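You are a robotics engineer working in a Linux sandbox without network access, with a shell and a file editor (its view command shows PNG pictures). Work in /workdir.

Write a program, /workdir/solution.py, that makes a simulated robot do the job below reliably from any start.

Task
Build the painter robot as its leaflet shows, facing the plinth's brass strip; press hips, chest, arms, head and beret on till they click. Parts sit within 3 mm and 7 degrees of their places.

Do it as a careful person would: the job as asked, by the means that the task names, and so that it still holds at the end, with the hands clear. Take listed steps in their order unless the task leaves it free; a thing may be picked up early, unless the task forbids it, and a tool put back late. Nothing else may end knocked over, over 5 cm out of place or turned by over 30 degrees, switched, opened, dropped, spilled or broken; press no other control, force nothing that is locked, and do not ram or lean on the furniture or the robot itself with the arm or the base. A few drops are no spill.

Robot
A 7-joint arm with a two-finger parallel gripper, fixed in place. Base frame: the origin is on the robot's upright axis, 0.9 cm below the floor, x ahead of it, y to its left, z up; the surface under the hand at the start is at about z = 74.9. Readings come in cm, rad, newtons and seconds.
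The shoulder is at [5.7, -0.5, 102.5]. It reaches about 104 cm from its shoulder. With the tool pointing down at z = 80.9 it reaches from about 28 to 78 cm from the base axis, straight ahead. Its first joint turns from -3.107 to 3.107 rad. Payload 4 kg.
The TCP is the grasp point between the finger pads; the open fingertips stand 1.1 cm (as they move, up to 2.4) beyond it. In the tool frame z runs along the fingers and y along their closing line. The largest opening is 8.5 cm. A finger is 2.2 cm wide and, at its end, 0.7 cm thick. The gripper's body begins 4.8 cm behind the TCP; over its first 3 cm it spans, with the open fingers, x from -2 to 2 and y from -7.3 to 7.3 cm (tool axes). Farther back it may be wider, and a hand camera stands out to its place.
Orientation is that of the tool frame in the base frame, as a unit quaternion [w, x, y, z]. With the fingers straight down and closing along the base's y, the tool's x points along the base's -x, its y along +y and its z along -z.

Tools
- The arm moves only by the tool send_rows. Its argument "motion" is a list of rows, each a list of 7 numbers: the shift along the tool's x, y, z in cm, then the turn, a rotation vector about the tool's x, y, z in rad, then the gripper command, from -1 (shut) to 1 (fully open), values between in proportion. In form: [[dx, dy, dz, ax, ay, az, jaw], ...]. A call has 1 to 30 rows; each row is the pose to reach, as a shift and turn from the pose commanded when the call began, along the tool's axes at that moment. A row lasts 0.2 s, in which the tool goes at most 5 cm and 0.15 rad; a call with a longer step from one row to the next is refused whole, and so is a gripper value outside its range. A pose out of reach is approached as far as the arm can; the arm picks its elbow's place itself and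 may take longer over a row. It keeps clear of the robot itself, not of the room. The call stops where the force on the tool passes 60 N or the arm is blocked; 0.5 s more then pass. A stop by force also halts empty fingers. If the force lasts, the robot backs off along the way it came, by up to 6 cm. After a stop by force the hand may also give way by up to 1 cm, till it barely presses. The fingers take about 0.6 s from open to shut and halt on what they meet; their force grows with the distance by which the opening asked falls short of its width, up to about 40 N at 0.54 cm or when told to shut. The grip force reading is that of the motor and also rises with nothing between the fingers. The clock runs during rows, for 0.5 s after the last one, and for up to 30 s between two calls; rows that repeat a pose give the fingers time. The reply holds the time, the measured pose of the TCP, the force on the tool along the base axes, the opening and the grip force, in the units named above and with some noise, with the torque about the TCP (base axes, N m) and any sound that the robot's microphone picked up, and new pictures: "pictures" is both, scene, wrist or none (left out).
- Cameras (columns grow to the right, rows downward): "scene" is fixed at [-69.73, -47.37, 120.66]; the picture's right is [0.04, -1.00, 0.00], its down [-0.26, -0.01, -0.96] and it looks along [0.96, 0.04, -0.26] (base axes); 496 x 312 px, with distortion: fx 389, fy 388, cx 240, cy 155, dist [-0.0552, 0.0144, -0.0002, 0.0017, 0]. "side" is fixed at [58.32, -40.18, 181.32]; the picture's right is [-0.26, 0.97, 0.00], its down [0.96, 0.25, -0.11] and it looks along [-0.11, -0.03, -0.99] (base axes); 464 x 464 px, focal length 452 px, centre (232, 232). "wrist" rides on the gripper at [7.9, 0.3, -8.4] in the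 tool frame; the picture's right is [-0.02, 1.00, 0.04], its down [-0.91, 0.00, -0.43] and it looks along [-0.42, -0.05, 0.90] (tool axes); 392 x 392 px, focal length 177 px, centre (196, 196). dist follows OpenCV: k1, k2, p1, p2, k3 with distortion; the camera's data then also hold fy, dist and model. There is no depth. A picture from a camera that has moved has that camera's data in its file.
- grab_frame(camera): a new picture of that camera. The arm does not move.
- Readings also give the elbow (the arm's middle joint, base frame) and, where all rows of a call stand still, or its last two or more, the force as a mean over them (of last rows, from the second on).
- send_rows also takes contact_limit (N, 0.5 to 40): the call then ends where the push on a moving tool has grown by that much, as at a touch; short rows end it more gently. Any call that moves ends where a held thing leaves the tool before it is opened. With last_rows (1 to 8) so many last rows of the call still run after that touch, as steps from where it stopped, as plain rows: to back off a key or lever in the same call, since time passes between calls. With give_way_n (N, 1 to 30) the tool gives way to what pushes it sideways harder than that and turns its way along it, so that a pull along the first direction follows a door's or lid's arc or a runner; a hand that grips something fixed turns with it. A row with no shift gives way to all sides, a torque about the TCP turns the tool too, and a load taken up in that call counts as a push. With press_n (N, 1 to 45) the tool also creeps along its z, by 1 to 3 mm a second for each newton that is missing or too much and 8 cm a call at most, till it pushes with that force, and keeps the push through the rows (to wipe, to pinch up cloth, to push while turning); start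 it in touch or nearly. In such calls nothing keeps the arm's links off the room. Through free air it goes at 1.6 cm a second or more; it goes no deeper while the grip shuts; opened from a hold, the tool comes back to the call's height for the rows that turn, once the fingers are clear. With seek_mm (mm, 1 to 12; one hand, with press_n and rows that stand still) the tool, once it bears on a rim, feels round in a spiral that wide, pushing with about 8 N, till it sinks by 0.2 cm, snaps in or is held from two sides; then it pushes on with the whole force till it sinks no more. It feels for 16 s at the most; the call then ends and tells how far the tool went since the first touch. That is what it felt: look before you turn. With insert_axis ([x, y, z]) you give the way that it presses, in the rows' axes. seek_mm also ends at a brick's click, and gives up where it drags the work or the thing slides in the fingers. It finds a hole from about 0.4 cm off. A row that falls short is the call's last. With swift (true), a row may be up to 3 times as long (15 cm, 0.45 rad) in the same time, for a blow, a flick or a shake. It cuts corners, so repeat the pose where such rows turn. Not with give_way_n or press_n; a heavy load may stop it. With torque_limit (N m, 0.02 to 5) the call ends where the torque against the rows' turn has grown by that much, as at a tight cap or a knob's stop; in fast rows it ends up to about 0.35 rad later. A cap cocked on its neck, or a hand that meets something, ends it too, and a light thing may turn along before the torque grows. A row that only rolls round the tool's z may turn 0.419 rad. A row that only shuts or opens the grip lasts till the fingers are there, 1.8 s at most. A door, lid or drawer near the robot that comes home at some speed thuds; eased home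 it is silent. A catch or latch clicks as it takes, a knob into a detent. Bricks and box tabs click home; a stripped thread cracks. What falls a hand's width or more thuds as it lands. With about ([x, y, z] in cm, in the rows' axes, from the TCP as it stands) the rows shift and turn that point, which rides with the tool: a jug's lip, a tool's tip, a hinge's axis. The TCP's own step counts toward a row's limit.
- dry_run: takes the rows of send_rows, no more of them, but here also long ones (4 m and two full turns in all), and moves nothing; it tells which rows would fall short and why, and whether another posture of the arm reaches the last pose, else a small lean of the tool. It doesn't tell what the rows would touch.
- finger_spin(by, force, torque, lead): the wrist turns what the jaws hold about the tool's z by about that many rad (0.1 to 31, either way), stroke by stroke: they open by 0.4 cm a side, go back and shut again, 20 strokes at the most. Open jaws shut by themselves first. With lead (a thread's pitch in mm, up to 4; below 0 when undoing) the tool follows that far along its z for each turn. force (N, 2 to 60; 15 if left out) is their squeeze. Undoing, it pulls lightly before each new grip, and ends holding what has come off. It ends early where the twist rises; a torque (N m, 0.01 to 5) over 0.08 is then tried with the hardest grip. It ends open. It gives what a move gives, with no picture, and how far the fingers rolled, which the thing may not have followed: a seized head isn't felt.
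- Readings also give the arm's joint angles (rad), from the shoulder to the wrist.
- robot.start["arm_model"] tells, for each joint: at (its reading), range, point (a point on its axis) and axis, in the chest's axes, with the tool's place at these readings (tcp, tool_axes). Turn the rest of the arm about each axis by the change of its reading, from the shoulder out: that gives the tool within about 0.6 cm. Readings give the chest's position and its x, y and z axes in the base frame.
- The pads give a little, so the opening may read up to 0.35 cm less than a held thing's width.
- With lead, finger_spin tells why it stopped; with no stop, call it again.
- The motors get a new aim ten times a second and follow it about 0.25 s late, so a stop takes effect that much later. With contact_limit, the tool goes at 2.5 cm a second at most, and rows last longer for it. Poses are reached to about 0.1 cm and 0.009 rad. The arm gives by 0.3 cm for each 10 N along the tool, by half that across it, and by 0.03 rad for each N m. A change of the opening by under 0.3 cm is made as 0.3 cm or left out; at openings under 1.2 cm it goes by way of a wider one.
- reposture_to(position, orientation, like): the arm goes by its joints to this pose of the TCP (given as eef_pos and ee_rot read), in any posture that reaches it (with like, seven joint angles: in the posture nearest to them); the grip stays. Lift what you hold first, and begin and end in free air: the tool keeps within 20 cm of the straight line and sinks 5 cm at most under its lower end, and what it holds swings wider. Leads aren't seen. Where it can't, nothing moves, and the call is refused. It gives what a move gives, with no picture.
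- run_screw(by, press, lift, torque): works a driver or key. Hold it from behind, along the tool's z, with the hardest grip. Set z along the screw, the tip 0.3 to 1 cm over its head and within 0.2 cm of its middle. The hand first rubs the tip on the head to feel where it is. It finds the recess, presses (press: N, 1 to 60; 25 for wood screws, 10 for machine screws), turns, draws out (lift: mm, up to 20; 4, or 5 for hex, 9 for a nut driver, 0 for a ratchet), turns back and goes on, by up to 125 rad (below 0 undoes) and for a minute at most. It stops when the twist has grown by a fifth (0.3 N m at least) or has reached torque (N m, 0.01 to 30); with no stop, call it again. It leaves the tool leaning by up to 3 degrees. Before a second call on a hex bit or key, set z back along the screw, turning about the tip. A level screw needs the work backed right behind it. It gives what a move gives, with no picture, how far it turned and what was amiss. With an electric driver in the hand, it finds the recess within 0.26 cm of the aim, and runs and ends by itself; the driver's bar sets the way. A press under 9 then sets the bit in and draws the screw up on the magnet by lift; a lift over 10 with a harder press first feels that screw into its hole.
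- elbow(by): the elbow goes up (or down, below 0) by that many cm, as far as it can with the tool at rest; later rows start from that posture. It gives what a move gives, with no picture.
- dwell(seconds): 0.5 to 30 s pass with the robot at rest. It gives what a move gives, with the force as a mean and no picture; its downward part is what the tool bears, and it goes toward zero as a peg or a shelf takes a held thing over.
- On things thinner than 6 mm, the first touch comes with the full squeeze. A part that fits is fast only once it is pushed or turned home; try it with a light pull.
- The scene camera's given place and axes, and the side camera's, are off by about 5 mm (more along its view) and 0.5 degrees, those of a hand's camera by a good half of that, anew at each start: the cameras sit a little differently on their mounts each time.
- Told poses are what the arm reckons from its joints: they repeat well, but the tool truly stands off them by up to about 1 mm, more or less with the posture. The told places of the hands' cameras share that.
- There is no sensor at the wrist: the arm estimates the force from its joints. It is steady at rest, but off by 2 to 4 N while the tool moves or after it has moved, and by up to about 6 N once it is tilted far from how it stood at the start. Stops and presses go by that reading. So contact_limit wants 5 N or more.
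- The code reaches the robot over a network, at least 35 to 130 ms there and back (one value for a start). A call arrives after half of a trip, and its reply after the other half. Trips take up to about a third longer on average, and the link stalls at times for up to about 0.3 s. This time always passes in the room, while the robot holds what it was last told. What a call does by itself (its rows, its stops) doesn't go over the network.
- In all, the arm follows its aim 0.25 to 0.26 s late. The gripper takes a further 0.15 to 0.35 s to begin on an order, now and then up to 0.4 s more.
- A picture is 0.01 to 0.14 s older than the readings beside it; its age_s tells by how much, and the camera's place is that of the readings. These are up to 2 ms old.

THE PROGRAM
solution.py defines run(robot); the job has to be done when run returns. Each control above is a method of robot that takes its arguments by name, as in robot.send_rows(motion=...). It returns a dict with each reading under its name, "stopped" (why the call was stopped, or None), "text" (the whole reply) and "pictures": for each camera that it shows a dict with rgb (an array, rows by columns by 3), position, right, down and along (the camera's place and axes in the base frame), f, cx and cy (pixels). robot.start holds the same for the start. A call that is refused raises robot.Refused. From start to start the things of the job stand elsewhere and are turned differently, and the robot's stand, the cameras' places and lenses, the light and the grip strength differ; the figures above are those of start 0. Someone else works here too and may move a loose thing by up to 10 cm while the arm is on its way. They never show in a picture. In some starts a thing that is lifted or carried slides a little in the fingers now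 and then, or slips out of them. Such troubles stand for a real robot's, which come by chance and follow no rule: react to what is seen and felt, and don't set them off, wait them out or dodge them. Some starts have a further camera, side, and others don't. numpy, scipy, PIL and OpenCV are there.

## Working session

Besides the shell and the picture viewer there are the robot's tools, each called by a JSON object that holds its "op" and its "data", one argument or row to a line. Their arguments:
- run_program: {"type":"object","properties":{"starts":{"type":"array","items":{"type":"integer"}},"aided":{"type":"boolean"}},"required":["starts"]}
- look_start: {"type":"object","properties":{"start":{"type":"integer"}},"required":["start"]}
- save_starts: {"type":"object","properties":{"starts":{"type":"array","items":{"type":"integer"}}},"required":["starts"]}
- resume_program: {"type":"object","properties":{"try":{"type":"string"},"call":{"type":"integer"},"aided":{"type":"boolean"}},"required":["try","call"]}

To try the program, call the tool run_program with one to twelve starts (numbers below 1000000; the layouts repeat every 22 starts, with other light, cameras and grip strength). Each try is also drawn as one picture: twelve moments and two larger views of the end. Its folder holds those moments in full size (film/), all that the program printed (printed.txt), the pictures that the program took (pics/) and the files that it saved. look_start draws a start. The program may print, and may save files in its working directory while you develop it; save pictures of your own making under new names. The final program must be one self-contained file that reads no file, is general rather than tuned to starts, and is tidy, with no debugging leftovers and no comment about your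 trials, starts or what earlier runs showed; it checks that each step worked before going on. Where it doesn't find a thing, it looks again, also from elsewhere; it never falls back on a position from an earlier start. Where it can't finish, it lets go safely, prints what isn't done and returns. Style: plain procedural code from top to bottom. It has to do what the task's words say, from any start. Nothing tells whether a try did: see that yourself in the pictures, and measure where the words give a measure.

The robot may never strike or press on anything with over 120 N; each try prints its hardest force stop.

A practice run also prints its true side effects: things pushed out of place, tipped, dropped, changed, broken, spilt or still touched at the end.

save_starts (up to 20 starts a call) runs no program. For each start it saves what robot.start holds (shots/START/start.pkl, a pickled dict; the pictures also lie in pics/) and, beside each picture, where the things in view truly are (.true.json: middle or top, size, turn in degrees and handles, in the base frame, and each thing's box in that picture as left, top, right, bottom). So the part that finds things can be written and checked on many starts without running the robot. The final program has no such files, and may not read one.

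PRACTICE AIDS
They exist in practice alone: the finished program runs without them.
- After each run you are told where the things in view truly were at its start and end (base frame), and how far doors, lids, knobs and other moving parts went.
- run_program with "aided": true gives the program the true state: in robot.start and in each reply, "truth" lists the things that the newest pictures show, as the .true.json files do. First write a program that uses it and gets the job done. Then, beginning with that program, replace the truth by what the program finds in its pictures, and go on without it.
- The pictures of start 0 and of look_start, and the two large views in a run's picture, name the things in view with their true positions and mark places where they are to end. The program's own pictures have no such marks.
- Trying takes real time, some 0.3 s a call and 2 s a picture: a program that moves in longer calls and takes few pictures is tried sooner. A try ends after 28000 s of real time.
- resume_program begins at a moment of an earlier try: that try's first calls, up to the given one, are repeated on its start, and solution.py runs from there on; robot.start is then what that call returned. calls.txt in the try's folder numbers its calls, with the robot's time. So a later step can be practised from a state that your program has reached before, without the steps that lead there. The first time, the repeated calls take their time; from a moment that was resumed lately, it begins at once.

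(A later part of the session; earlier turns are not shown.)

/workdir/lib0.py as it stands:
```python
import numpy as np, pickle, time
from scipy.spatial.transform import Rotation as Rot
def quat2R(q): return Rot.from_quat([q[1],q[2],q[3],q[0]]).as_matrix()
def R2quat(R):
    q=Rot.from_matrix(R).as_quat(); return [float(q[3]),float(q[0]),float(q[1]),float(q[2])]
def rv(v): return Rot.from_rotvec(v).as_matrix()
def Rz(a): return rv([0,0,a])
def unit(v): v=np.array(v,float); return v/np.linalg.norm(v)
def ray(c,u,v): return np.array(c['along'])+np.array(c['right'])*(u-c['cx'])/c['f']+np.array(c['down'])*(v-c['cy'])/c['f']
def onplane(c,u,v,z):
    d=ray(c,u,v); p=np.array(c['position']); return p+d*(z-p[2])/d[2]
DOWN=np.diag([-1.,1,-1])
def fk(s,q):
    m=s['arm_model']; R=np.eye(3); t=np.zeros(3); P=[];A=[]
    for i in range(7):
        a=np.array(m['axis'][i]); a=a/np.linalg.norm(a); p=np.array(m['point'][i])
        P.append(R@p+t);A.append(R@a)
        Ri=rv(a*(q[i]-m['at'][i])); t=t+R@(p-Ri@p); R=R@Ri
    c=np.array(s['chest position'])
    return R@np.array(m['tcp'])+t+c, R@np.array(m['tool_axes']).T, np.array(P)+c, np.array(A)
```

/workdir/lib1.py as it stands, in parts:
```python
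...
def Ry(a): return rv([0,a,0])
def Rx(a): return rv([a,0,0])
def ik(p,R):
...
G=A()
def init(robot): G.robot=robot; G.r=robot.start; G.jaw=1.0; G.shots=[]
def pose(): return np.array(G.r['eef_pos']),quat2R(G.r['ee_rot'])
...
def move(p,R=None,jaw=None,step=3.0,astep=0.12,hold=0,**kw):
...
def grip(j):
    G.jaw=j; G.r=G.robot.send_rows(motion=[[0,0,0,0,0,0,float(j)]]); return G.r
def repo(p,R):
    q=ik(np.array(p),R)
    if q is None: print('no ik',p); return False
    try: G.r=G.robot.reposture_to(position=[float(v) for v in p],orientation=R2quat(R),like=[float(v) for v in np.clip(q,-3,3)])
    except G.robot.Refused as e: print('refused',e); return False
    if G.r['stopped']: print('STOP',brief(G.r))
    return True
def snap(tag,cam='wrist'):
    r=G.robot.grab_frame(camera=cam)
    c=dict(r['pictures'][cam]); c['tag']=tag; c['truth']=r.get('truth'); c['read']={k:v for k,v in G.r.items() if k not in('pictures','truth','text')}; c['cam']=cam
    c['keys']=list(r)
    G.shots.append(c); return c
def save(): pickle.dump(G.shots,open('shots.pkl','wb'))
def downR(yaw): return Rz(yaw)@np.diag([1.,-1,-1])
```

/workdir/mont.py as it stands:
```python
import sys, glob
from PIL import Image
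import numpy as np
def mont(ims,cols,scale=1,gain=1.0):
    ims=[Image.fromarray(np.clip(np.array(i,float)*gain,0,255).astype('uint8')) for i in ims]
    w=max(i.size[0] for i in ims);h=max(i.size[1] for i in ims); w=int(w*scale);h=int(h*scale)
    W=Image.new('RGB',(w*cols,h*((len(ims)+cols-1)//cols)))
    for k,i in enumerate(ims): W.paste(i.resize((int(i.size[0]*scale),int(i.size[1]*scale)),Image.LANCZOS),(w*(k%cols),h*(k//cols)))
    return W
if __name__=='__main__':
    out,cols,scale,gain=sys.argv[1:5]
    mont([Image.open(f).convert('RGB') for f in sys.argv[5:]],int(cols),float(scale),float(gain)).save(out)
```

{"op": "run_program", "data": {
  "starts": [13],
  "aided": true
}}

```text
start 13: the program ran to its end; ended at 568 s after 372 calls; force stops 0; side effects: none; picture: runs/006_start13/film.png
truly, at the start (base frame, cm): maquette plinth middle [46.2, 20.5, 78.8], turned 82.0 degrees; robot boot middle [48.8, 31.4, 74.8], turned -126.0 degrees; robot leg middle [35.1, 5.6, 75.9], turned -129.0 degrees; robot boot middle [49.9, 51.0, 74.8], turned 85.0 degrees; robot leg middle [51.2, 5.3, 75.9], turned 45.0 degrees; ribbed waist ring middle [64.7, 7.4, 74.4], turned -90.0 degrees; robot collar middle [60.3, 22.6, 74.1], turned -45.0 degrees; tiny paint pot middle [57.8, 10.7, 74.8], turned 70.0 degrees; tiny paintbrush middle [48.5, 58.2, 77.8], turned -131.0 degrees; robot hip block middle [65.8, 28.8, 75.4], turned -8.0 degrees; robot chest middle [61.7, 45.6, 75.7], turned 58.0 degrees; robot arm with a fist middle [46.1, -2.2, 74.6], turned 121.0 degrees; robot arm with a flat hand middle [39.3, -8.3, 74.6], turned -93.0 degrees; robot head middle [54.7, -7.7, 76.0], turned -87.0 degrees; robot beret middle [38.6, 42.0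, 74.7], turned 79.0 degrees
truly, at the end (base frame, cm): maquette plinth middle [46.2, 20.5, 78.8], turned 82.0 degrees; robot boot middle [48.8, 31.4, 74.8], turned -126.0 degrees; robot leg middle [35.1, 5.6, 75.9], turned -129.0 degrees; robot boot middle [49.9, 51.0, 74.8], turned 85.0 degrees; robot leg middle [51.0, 5.4, 75.9], turned 44.0 degrees; ribbed waist ring middle [64.7, 7.4, 74.4], turned -96.0 degrees; robot collar middle [53.0, -32.8, 74.1], turned -158.0 degrees; tiny paint pot middle [58.1, 10.4, 74.8], turned 69.0 degrees; tiny paintbrush middle [61.3, 15.9, 74.3], turned 50.0 degrees; robot hip block middle [65.7, 28.5, 75.4], turned -8.0 degrees; robot chest middle [62.5, 45.1, 75.7], turned 58.0 degrees; robot arm with a fist middle [46.1, -2.1, 74.6], turned 121.0 degrees; robot arm with a flat hand middle [39.2, -8.1, 74.6], turned -93.0 degrees; robot head middle [54.7, -7.7, 76.0], turned -87.0 degrees; robot beret middle [38.5, 42.1, 74.7], turned 72.0 degrees; brush stand middle [48.4, 58.2, 74.6], turned 108.0 degrees
f_pos: [42.35, -8.55, 76.78] | ee_rot: [0.004, 1.0, -0.026, 0.002] | force: [-1.0, -0.5, -0.4] | mean force: [-1.01, -0.39, -0.47] | ft_torque: [0.28, -0.08, -0.02] | finger_gap: 2.21 | gripper_force: 41.9 | joint angles: [-0.225, 0.627, 0.003, 2.107, 0.017, 0.405, 0.161] | joints allow a turn about the tool's z of: [4.363, -4.014]
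time: 461.4 | eef_pos: [22.19, -37.47, 101.06] | ee_rot: [-0.569, -0.402, 0.611, -0.377] | force: [2.1, -2.0, 0.9] | mean force: [2.3, -2.1, 0.89] | ft_torque: [0.49, -0.04, -0.27] | finger_gap: 2.21 | gripper_force: 41.8 | joint angles: [0.148, 0.789, 0.641, 2.374, 1.443, 1.073, -3.011] | joints allow a turn about the tool's z of: [0.0, -6.109]
robot head time: 485.9 | eef_pos: [54.63, -7.69, 77.85] | ee_rot: [-0.001, 0.726, -0.688, 0.001] | force: [-1.1, -0.2, -0.4] | mean force: [-1.1, -0.19, -0.31] | ft_torque: [0.18, 0.0, 0.06] | finger_gap: 3.99 | gripper_force: 41.5 | joint angles: [0.035, 0.775, 0.307, 1.691, -0.326, 0.726, -1.08] | joints allow a turn about the tool's z of: [2.618, -5.236]
time: 505.9 | eef_pos: [21.55, -39.08, 101.49] | ee_rot: [-0.57, -0.402, 0.61, -0.376] | force: [2.0, -2.1, -0.9] | mean force: [2.02, -2.1, -0.86] | ft_torque: [0.28, -0.05, -0.07] | finger_gap: 3.99 | gripper_force: 41.9 | joint angles: [0.131, 0.794, 0.698, 2.375, 1.503, 1.03, -3.018] | joints allow a turn about the tool's z of: [0.0, -5.934]
robot beret time: 530.3 | eef_pos: [38.64, 42.01, 76.46] | ee_rot: [0.0, 0.898, 0.439, 0.002] | force: [-0.2, -2.2, 1.9] | mean force: [-0.31, -2.02, 0.97] | ft_torque: [0.62, 0.09, 0.03] | finger_gap: 4.88 | gripper_force: 41.6 | joint angles: [0.901, 0.848, -0.016, 1.538, 0.019, 0.752, -0.014] | joints allow a turn about the tool's z of: [3.84, -3.84]
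STOP time: 531.7 | eef_pos: [38.55, 41.99, 82.26] | ee_rot: [0.0, 0.898, 0.439, 0.001] | force: [0.7, 0.0, -1.6] | ft_torque: [0.19, 0.25, -0.18] | finger_gap: 3.76 | gripper_force: 0.1 | joint angles: [0.899, 0.754, -0.021, 1.504, 0.021, 0.881, -0.017] | joints allow a turn about the tool's z of: [3.84, -3.84] | stopped in row 2: the held thing left the tool; the commanded pose is now the measured one
time: 549.9 | eef_pos: [21.46, -39.35, 101.69] | ee_rot: [-0.568, -0.403, 0.61, -0.377] | force: [1.4, -2.2, -0.2] | mean force: [1.44, -2.29, -0.29] | ft_torque: [0.39, 0.09, -0.19] | finger_gap: 0.0 | gripper_force: 34.1 | joint angles: [0.129, 0.789, 0.71, 2.377, 1.518, 1.021, -3.019] | joints allow a turn about the tool's z of: [0.0, -5.934]
```

```bash
cd /workdir; cut -c1-60 runs/006_start13/printed.txt | paste - <(grep -o "finger_gap.*gripper_force: [0-9.]*\|^refused.*\|^no ik.*" runs/006_start13/printed.txt) ; grep -o "stopped.*" runs/006_start13/printed.txt; python3 - <<'E'
import sys; sys.path.insert(0,'/workdir')
from lib0 import *
from mont import *
S=pickle.load(open('/workdir/runs/006_start13/shots.pkl','rb'))
ims=[Image.fromarray(c['rgb']).crop((98,20,398,300)) for c in S if c['cam']=='scene' and c['tag'][0]>=0]
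print(len(ims))
mont(ims[:24],6,1.05,1.3).save('/workdir/pics/a.png');mont(ims[24:],6,1.05,1.3).save('/workdir/pics/b.png')
mont([c['rgb'] for c in S if c['cam']=='scene' and c['tag'][0]<0 and c['tag'][3] in(1,-1)],2,1.6,2.5).save('/workdir/pics/c.png')
E
```

```text
robot boot time: 46.2 | eef_pos: [49.53, 30.84, 76.89] | ee_	finger_gap: 3.0 | gripper_force: 42.1
time: 65.6 | eef_pos: [21.44, -39.34, 101.61] | ee_rot: [-0.	finger_gap: 3.0 | gripper_force: 41.9
robot leg time: 92.0 | eef_pos: [51.2, 5.37, 78.35] | ee_rot	finger_gap: 2.41 | gripper_force: 41.9
time: 109.3 | eef_pos: [21.39, -39.43, 101.76] | ee_rot: [-0	finger_gap: 2.41 | gripper_force: 42.0
ribbed waist ring time: 132.6 | eef_pos: [64.64, 7.37, 76.36	finger_gap: 3.37 | gripper_force: 42.0
time: 149.8 | eef_pos: [21.17, -40.15, 101.86] | ee_rot: [-0	finger_gap: 3.33 | gripper_force: 42.1
robot collar time: 172.6 | eef_pos: [60.32, 22.61, 76.42] | 	finger_gap: 3.46 | gripper_force: 41.9
time: 190.7 | eef_pos: [21.23, -40.03, 101.88] | ee_rot: [-0	finger_gap: 3.46 | gripper_force: 41.1
STOP time: 196.5 | eef_pos: [39.31, -32.16, 99.87] | ee_rot:	finger_gap: 0.07 | gripper_force: 2.6
tiny paint pot time: 215.2 | eef_pos: [57.72, 10.7, 76.81] |	finger_gap: 2.15 | gripper_force: 42.1
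time: 232.8 | eef_pos: [20.85, -40.7, 102.14] | ee_rot: [-0.	finger_gap: 2.15 | gripper_force: 41.3
tiny paintbrush time: 258.3 | eef_pos: [48.49, 58.23, 79.0] 	finger_gap: 1.32 | gripper_force: 41.8
STOP time: 265.6 | eef_pos: [53.58, 7.0, 92.47] | ee_rot: [0	finger_gap: 0.0 | gripper_force: 30.7
time: 282.0 | eef_pos: [22.01, -37.92, 101.24] | ee_rot: [-0	finger_gap: 0.0 | gripper_force: 31.6
robot hip block time: 307.2 | eef_pos: [65.78, 28.78, 76.31]	finger_gap: 7.0 | gripper_force: 41.7
time: 325.5 | eef_pos: [21.92, -38.32, 101.36] | ee_rot: [-0	finger_gap: 7.0 | gripper_force: 42.1
robot chest time: 354.4 | eef_pos: [62.52, 46.95, 78.09] | e	finger_gap: 5.25 | gripper_force: 41.8
time: 374.6 | eef_pos: [22.72, -36.24, 100.59] | ee_rot: [-0	finger_gap: 5.25 | gripper_force: 41.7
robot arm with a fist time: 403.6 | eef_pos: [43.89, -3.6, 7	finger_gap: 2.21 | gripper_force: 41.7
time: 420.2 | eef_pos: [22.04, -37.83, 101.2] | ee_rot: [-0.	finger_gap: 2.21 | gripper_force: 41.7
robot arm with a flat hand time: 445.1 | eef_pos: [42.35, -8	finger_gap: 2.21 | gripper_force: 41.9
time: 461.4 | eef_pos: [22.19, -37.47, 101.06] | ee_rot: [-0	finger_gap: 2.21 | gripper_force: 41.8
robot head time: 485.9 | eef_pos: [54.63, -7.69, 77.85] | ee	finger_gap: 3.99 | gripper_force: 41.5
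time: 505.9 | eef_pos: [21.55, -39.08, 101.49] | ee_rot: [-0	finger_gap: 3.99 | gripper_force: 41.9
robot beret time: 530.3 | eef_pos: [38.64, 42.01, 76.46] | e	finger_gap: 4.88 | gripper_force: 41.6
STOP time: 531.7 | eef_pos: [38.55, 41.99, 82.26] | ee_rot: 	finger_gap: 3.76 | gripper_force: 0.1
time: 549.9 | eef_pos: [21.46, -39.35, 101.69] | ee_rot: [-0	finger_gap: 0.0 | gripper_force: 34.1
stopped: the held thing left the tool; the commanded pose is now the measured one
stopped: the held thing left the tool; the commanded pose is now the measured one
stopped in row 2: the held thing left the tool; the commanded pose is now the measured one
48
```

View /workdir/pics/a.png

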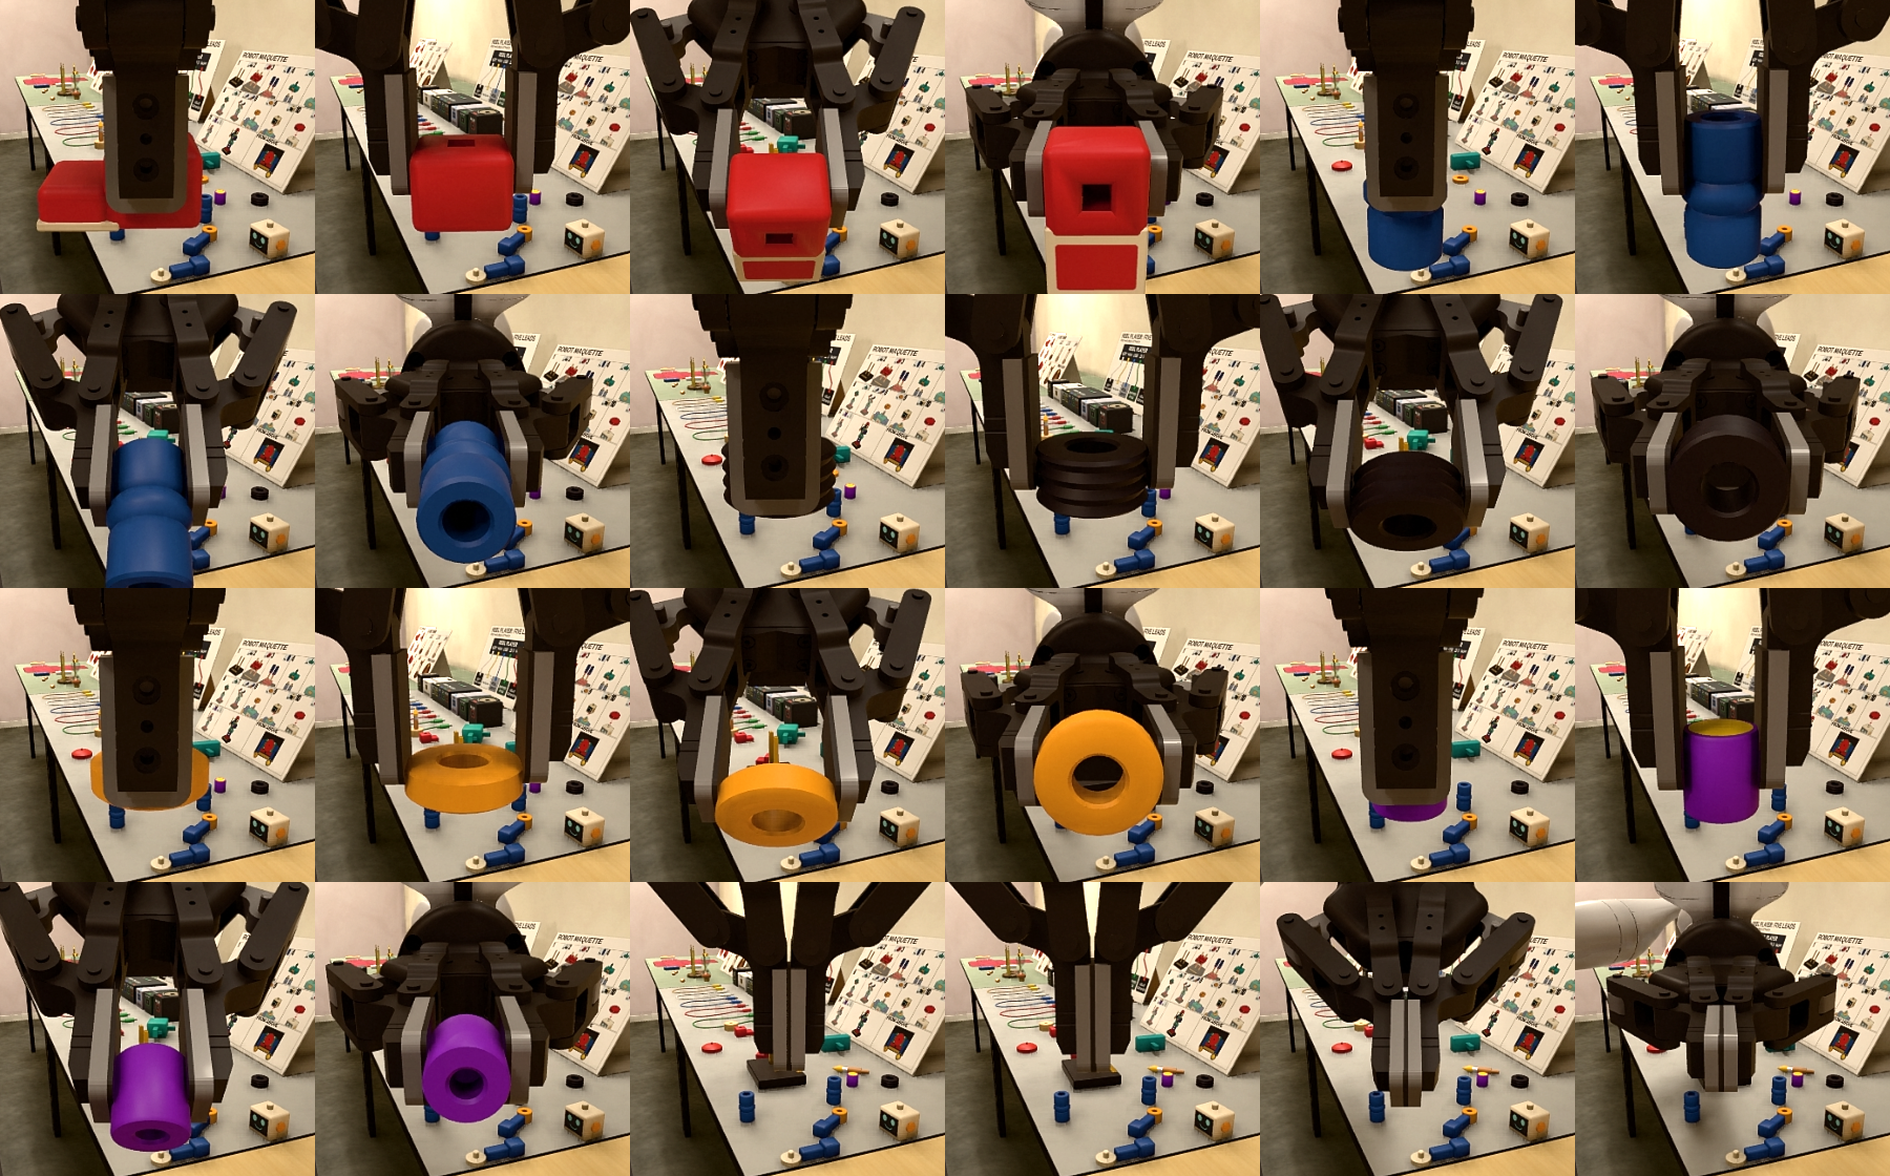

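View /workdir/pics/b.png

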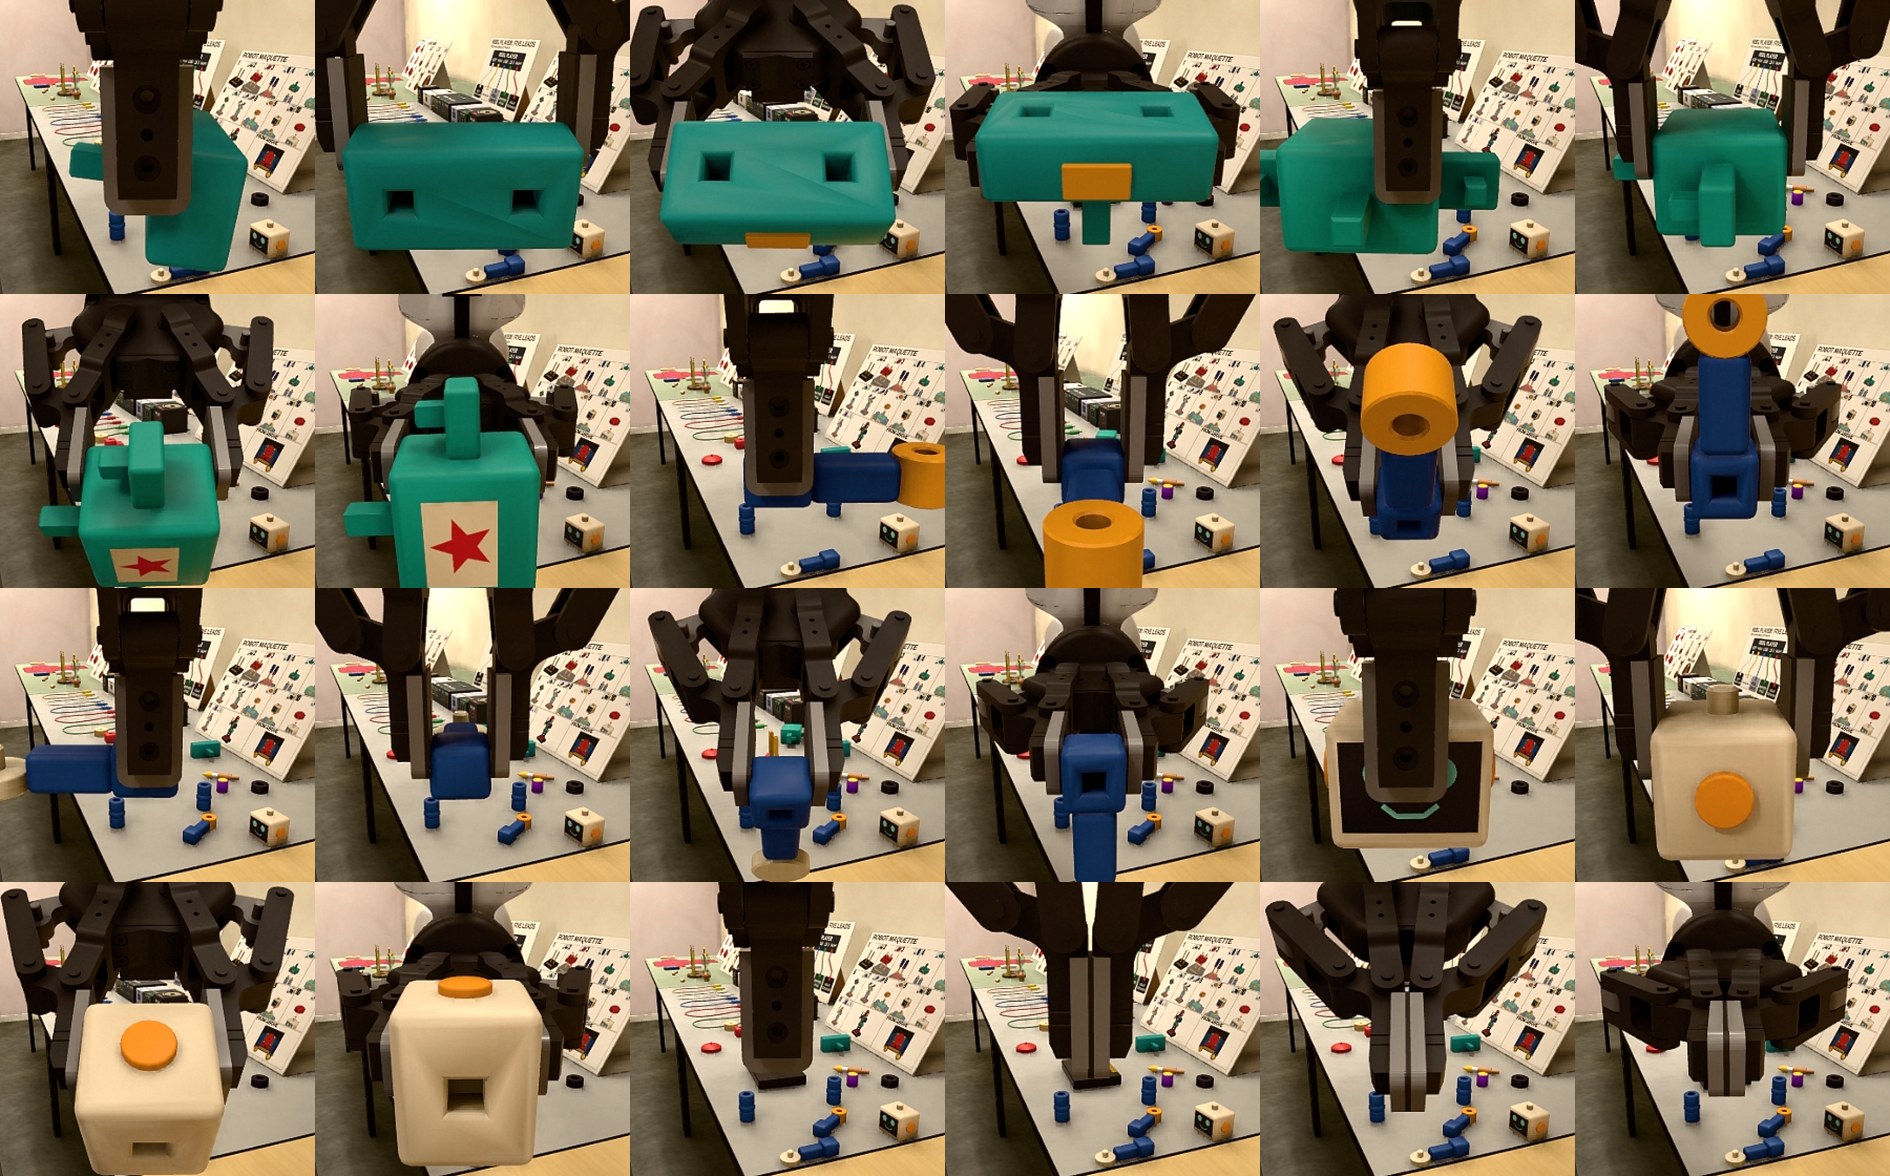

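View /workdir/pics/c.png

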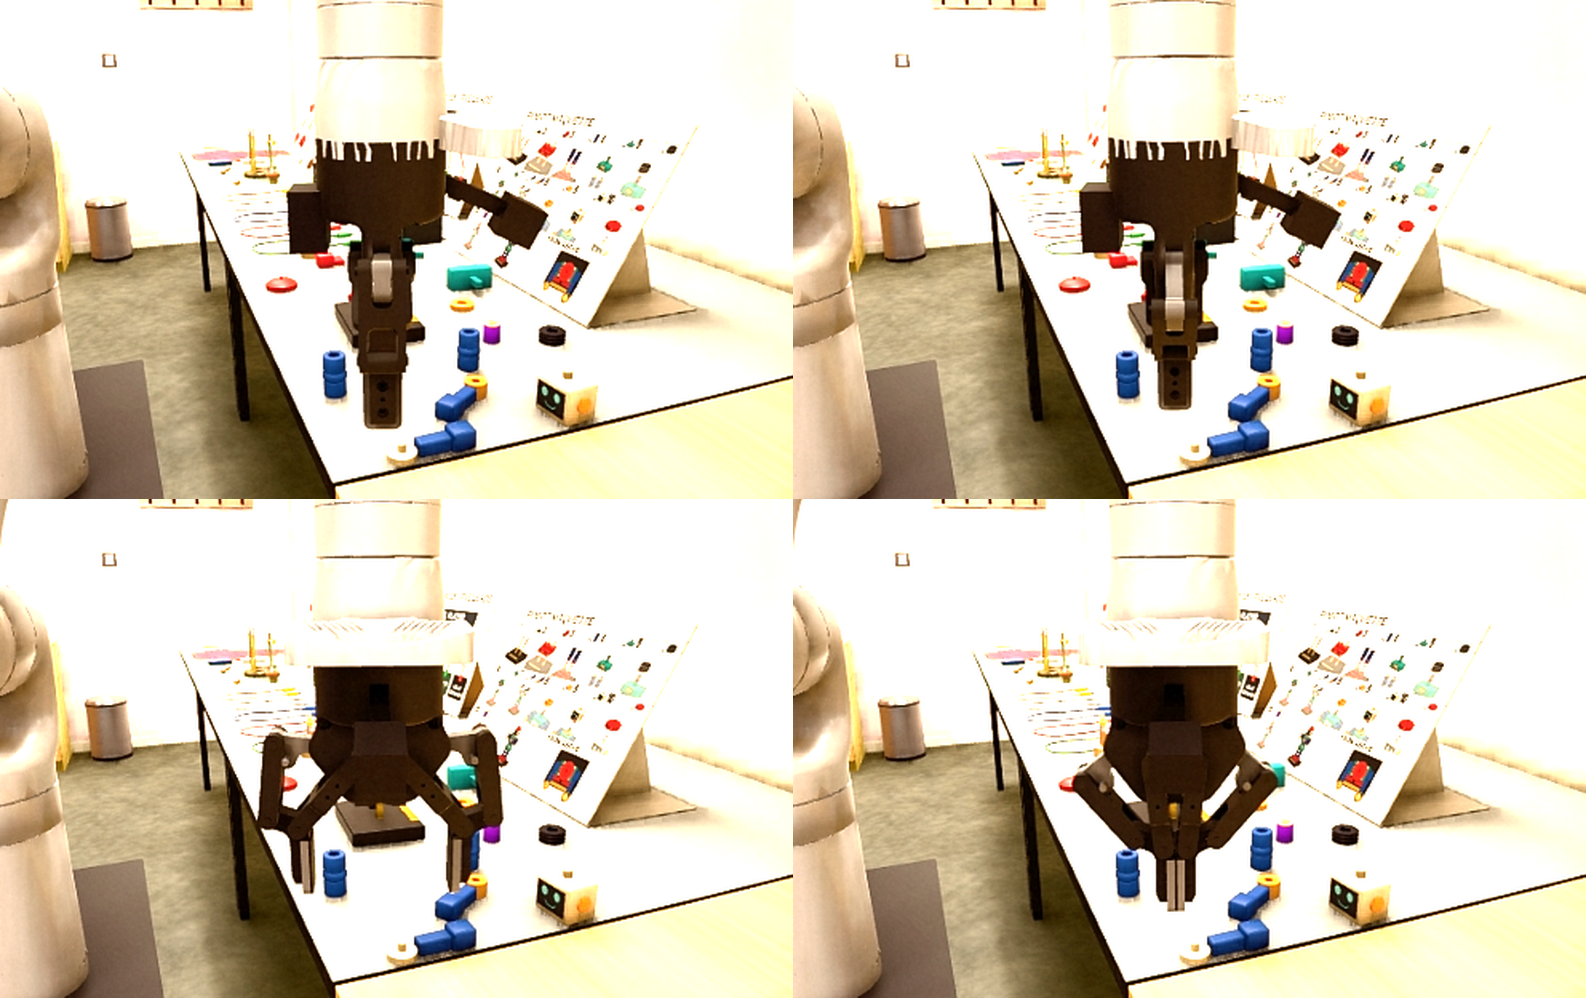

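```bash
cd /workdir
cat > solution.py <<'E'
import sys; sys.path.insert(0,'/workdir')
from lib1 import *
def run(robot):
    init(robot)
    T=robot.start['truth']; tz=74.2
    p,R=pose(); a0=np.arctan2(p[1],p[0]-6)
    move([p[0],p[1],tz+37])
    def at(a,r,h,t): return np.array([6+r*np.cos(a),r*np.sin(a),tz+h]),downR(a)@Ry(t)
    for k,a in enumerate(np.clip(a0+np.radians(np.arange(-80,81,20)),-2.9,2.9)):
        repo(*at(a,37,36,0.35)) if k==0 else None
        move(*at(a,37,36,0.35),step=4.5,astep=0.14,hold=1); snap(('in',k))
    c=np.array(T[0]['centre']); az=np.arctan2(c[1],c[0]-6)
    for k,a in enumerate(az+np.radians(np.arange(48,-49,-16))):
        move(*at(a,58,33,0.25),step=4.5,astep=0.14,hold=1); snap(('out',k))
    c=np.array([u for u in G.shots[-4]['truth'] if 'plinth' in u['name']][0]['centre'])
    move(*at(az,55,33,0.25))
    for k,(y,tr,tt) in enumerate([(0,0.55,0),(-0.9,0.3,0.4),(-1.9,0.45,0),(-1.9,0.05,-0.15),(-0.9,0.1,-0.4),(0,0,0),(0.9,0.1,0.4),(1.9,0.05,0.15),(1.9,0.45,0),(0.9,0.3,-0.4)]):
        for e in np.arange(0,0.6,0.05):
            R=Rz(az)@Ry(-tr-e)@Rx(tt)@downR(y); P=np.array([c[0],c[1],tz+15.5])-R[:,2]*2
            q=ik(P,R)
            if q is not None and q[3]>0.45: break
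        move(P,R,hold=2); snap(('pl',k))
    for j in (0.3,-0.3,-1):
        grip(j); move(P,R,hold=1); snap(('jaw',j))
    G.shots[0]['T']=T
    save()
E
```

```text
(no output)
```

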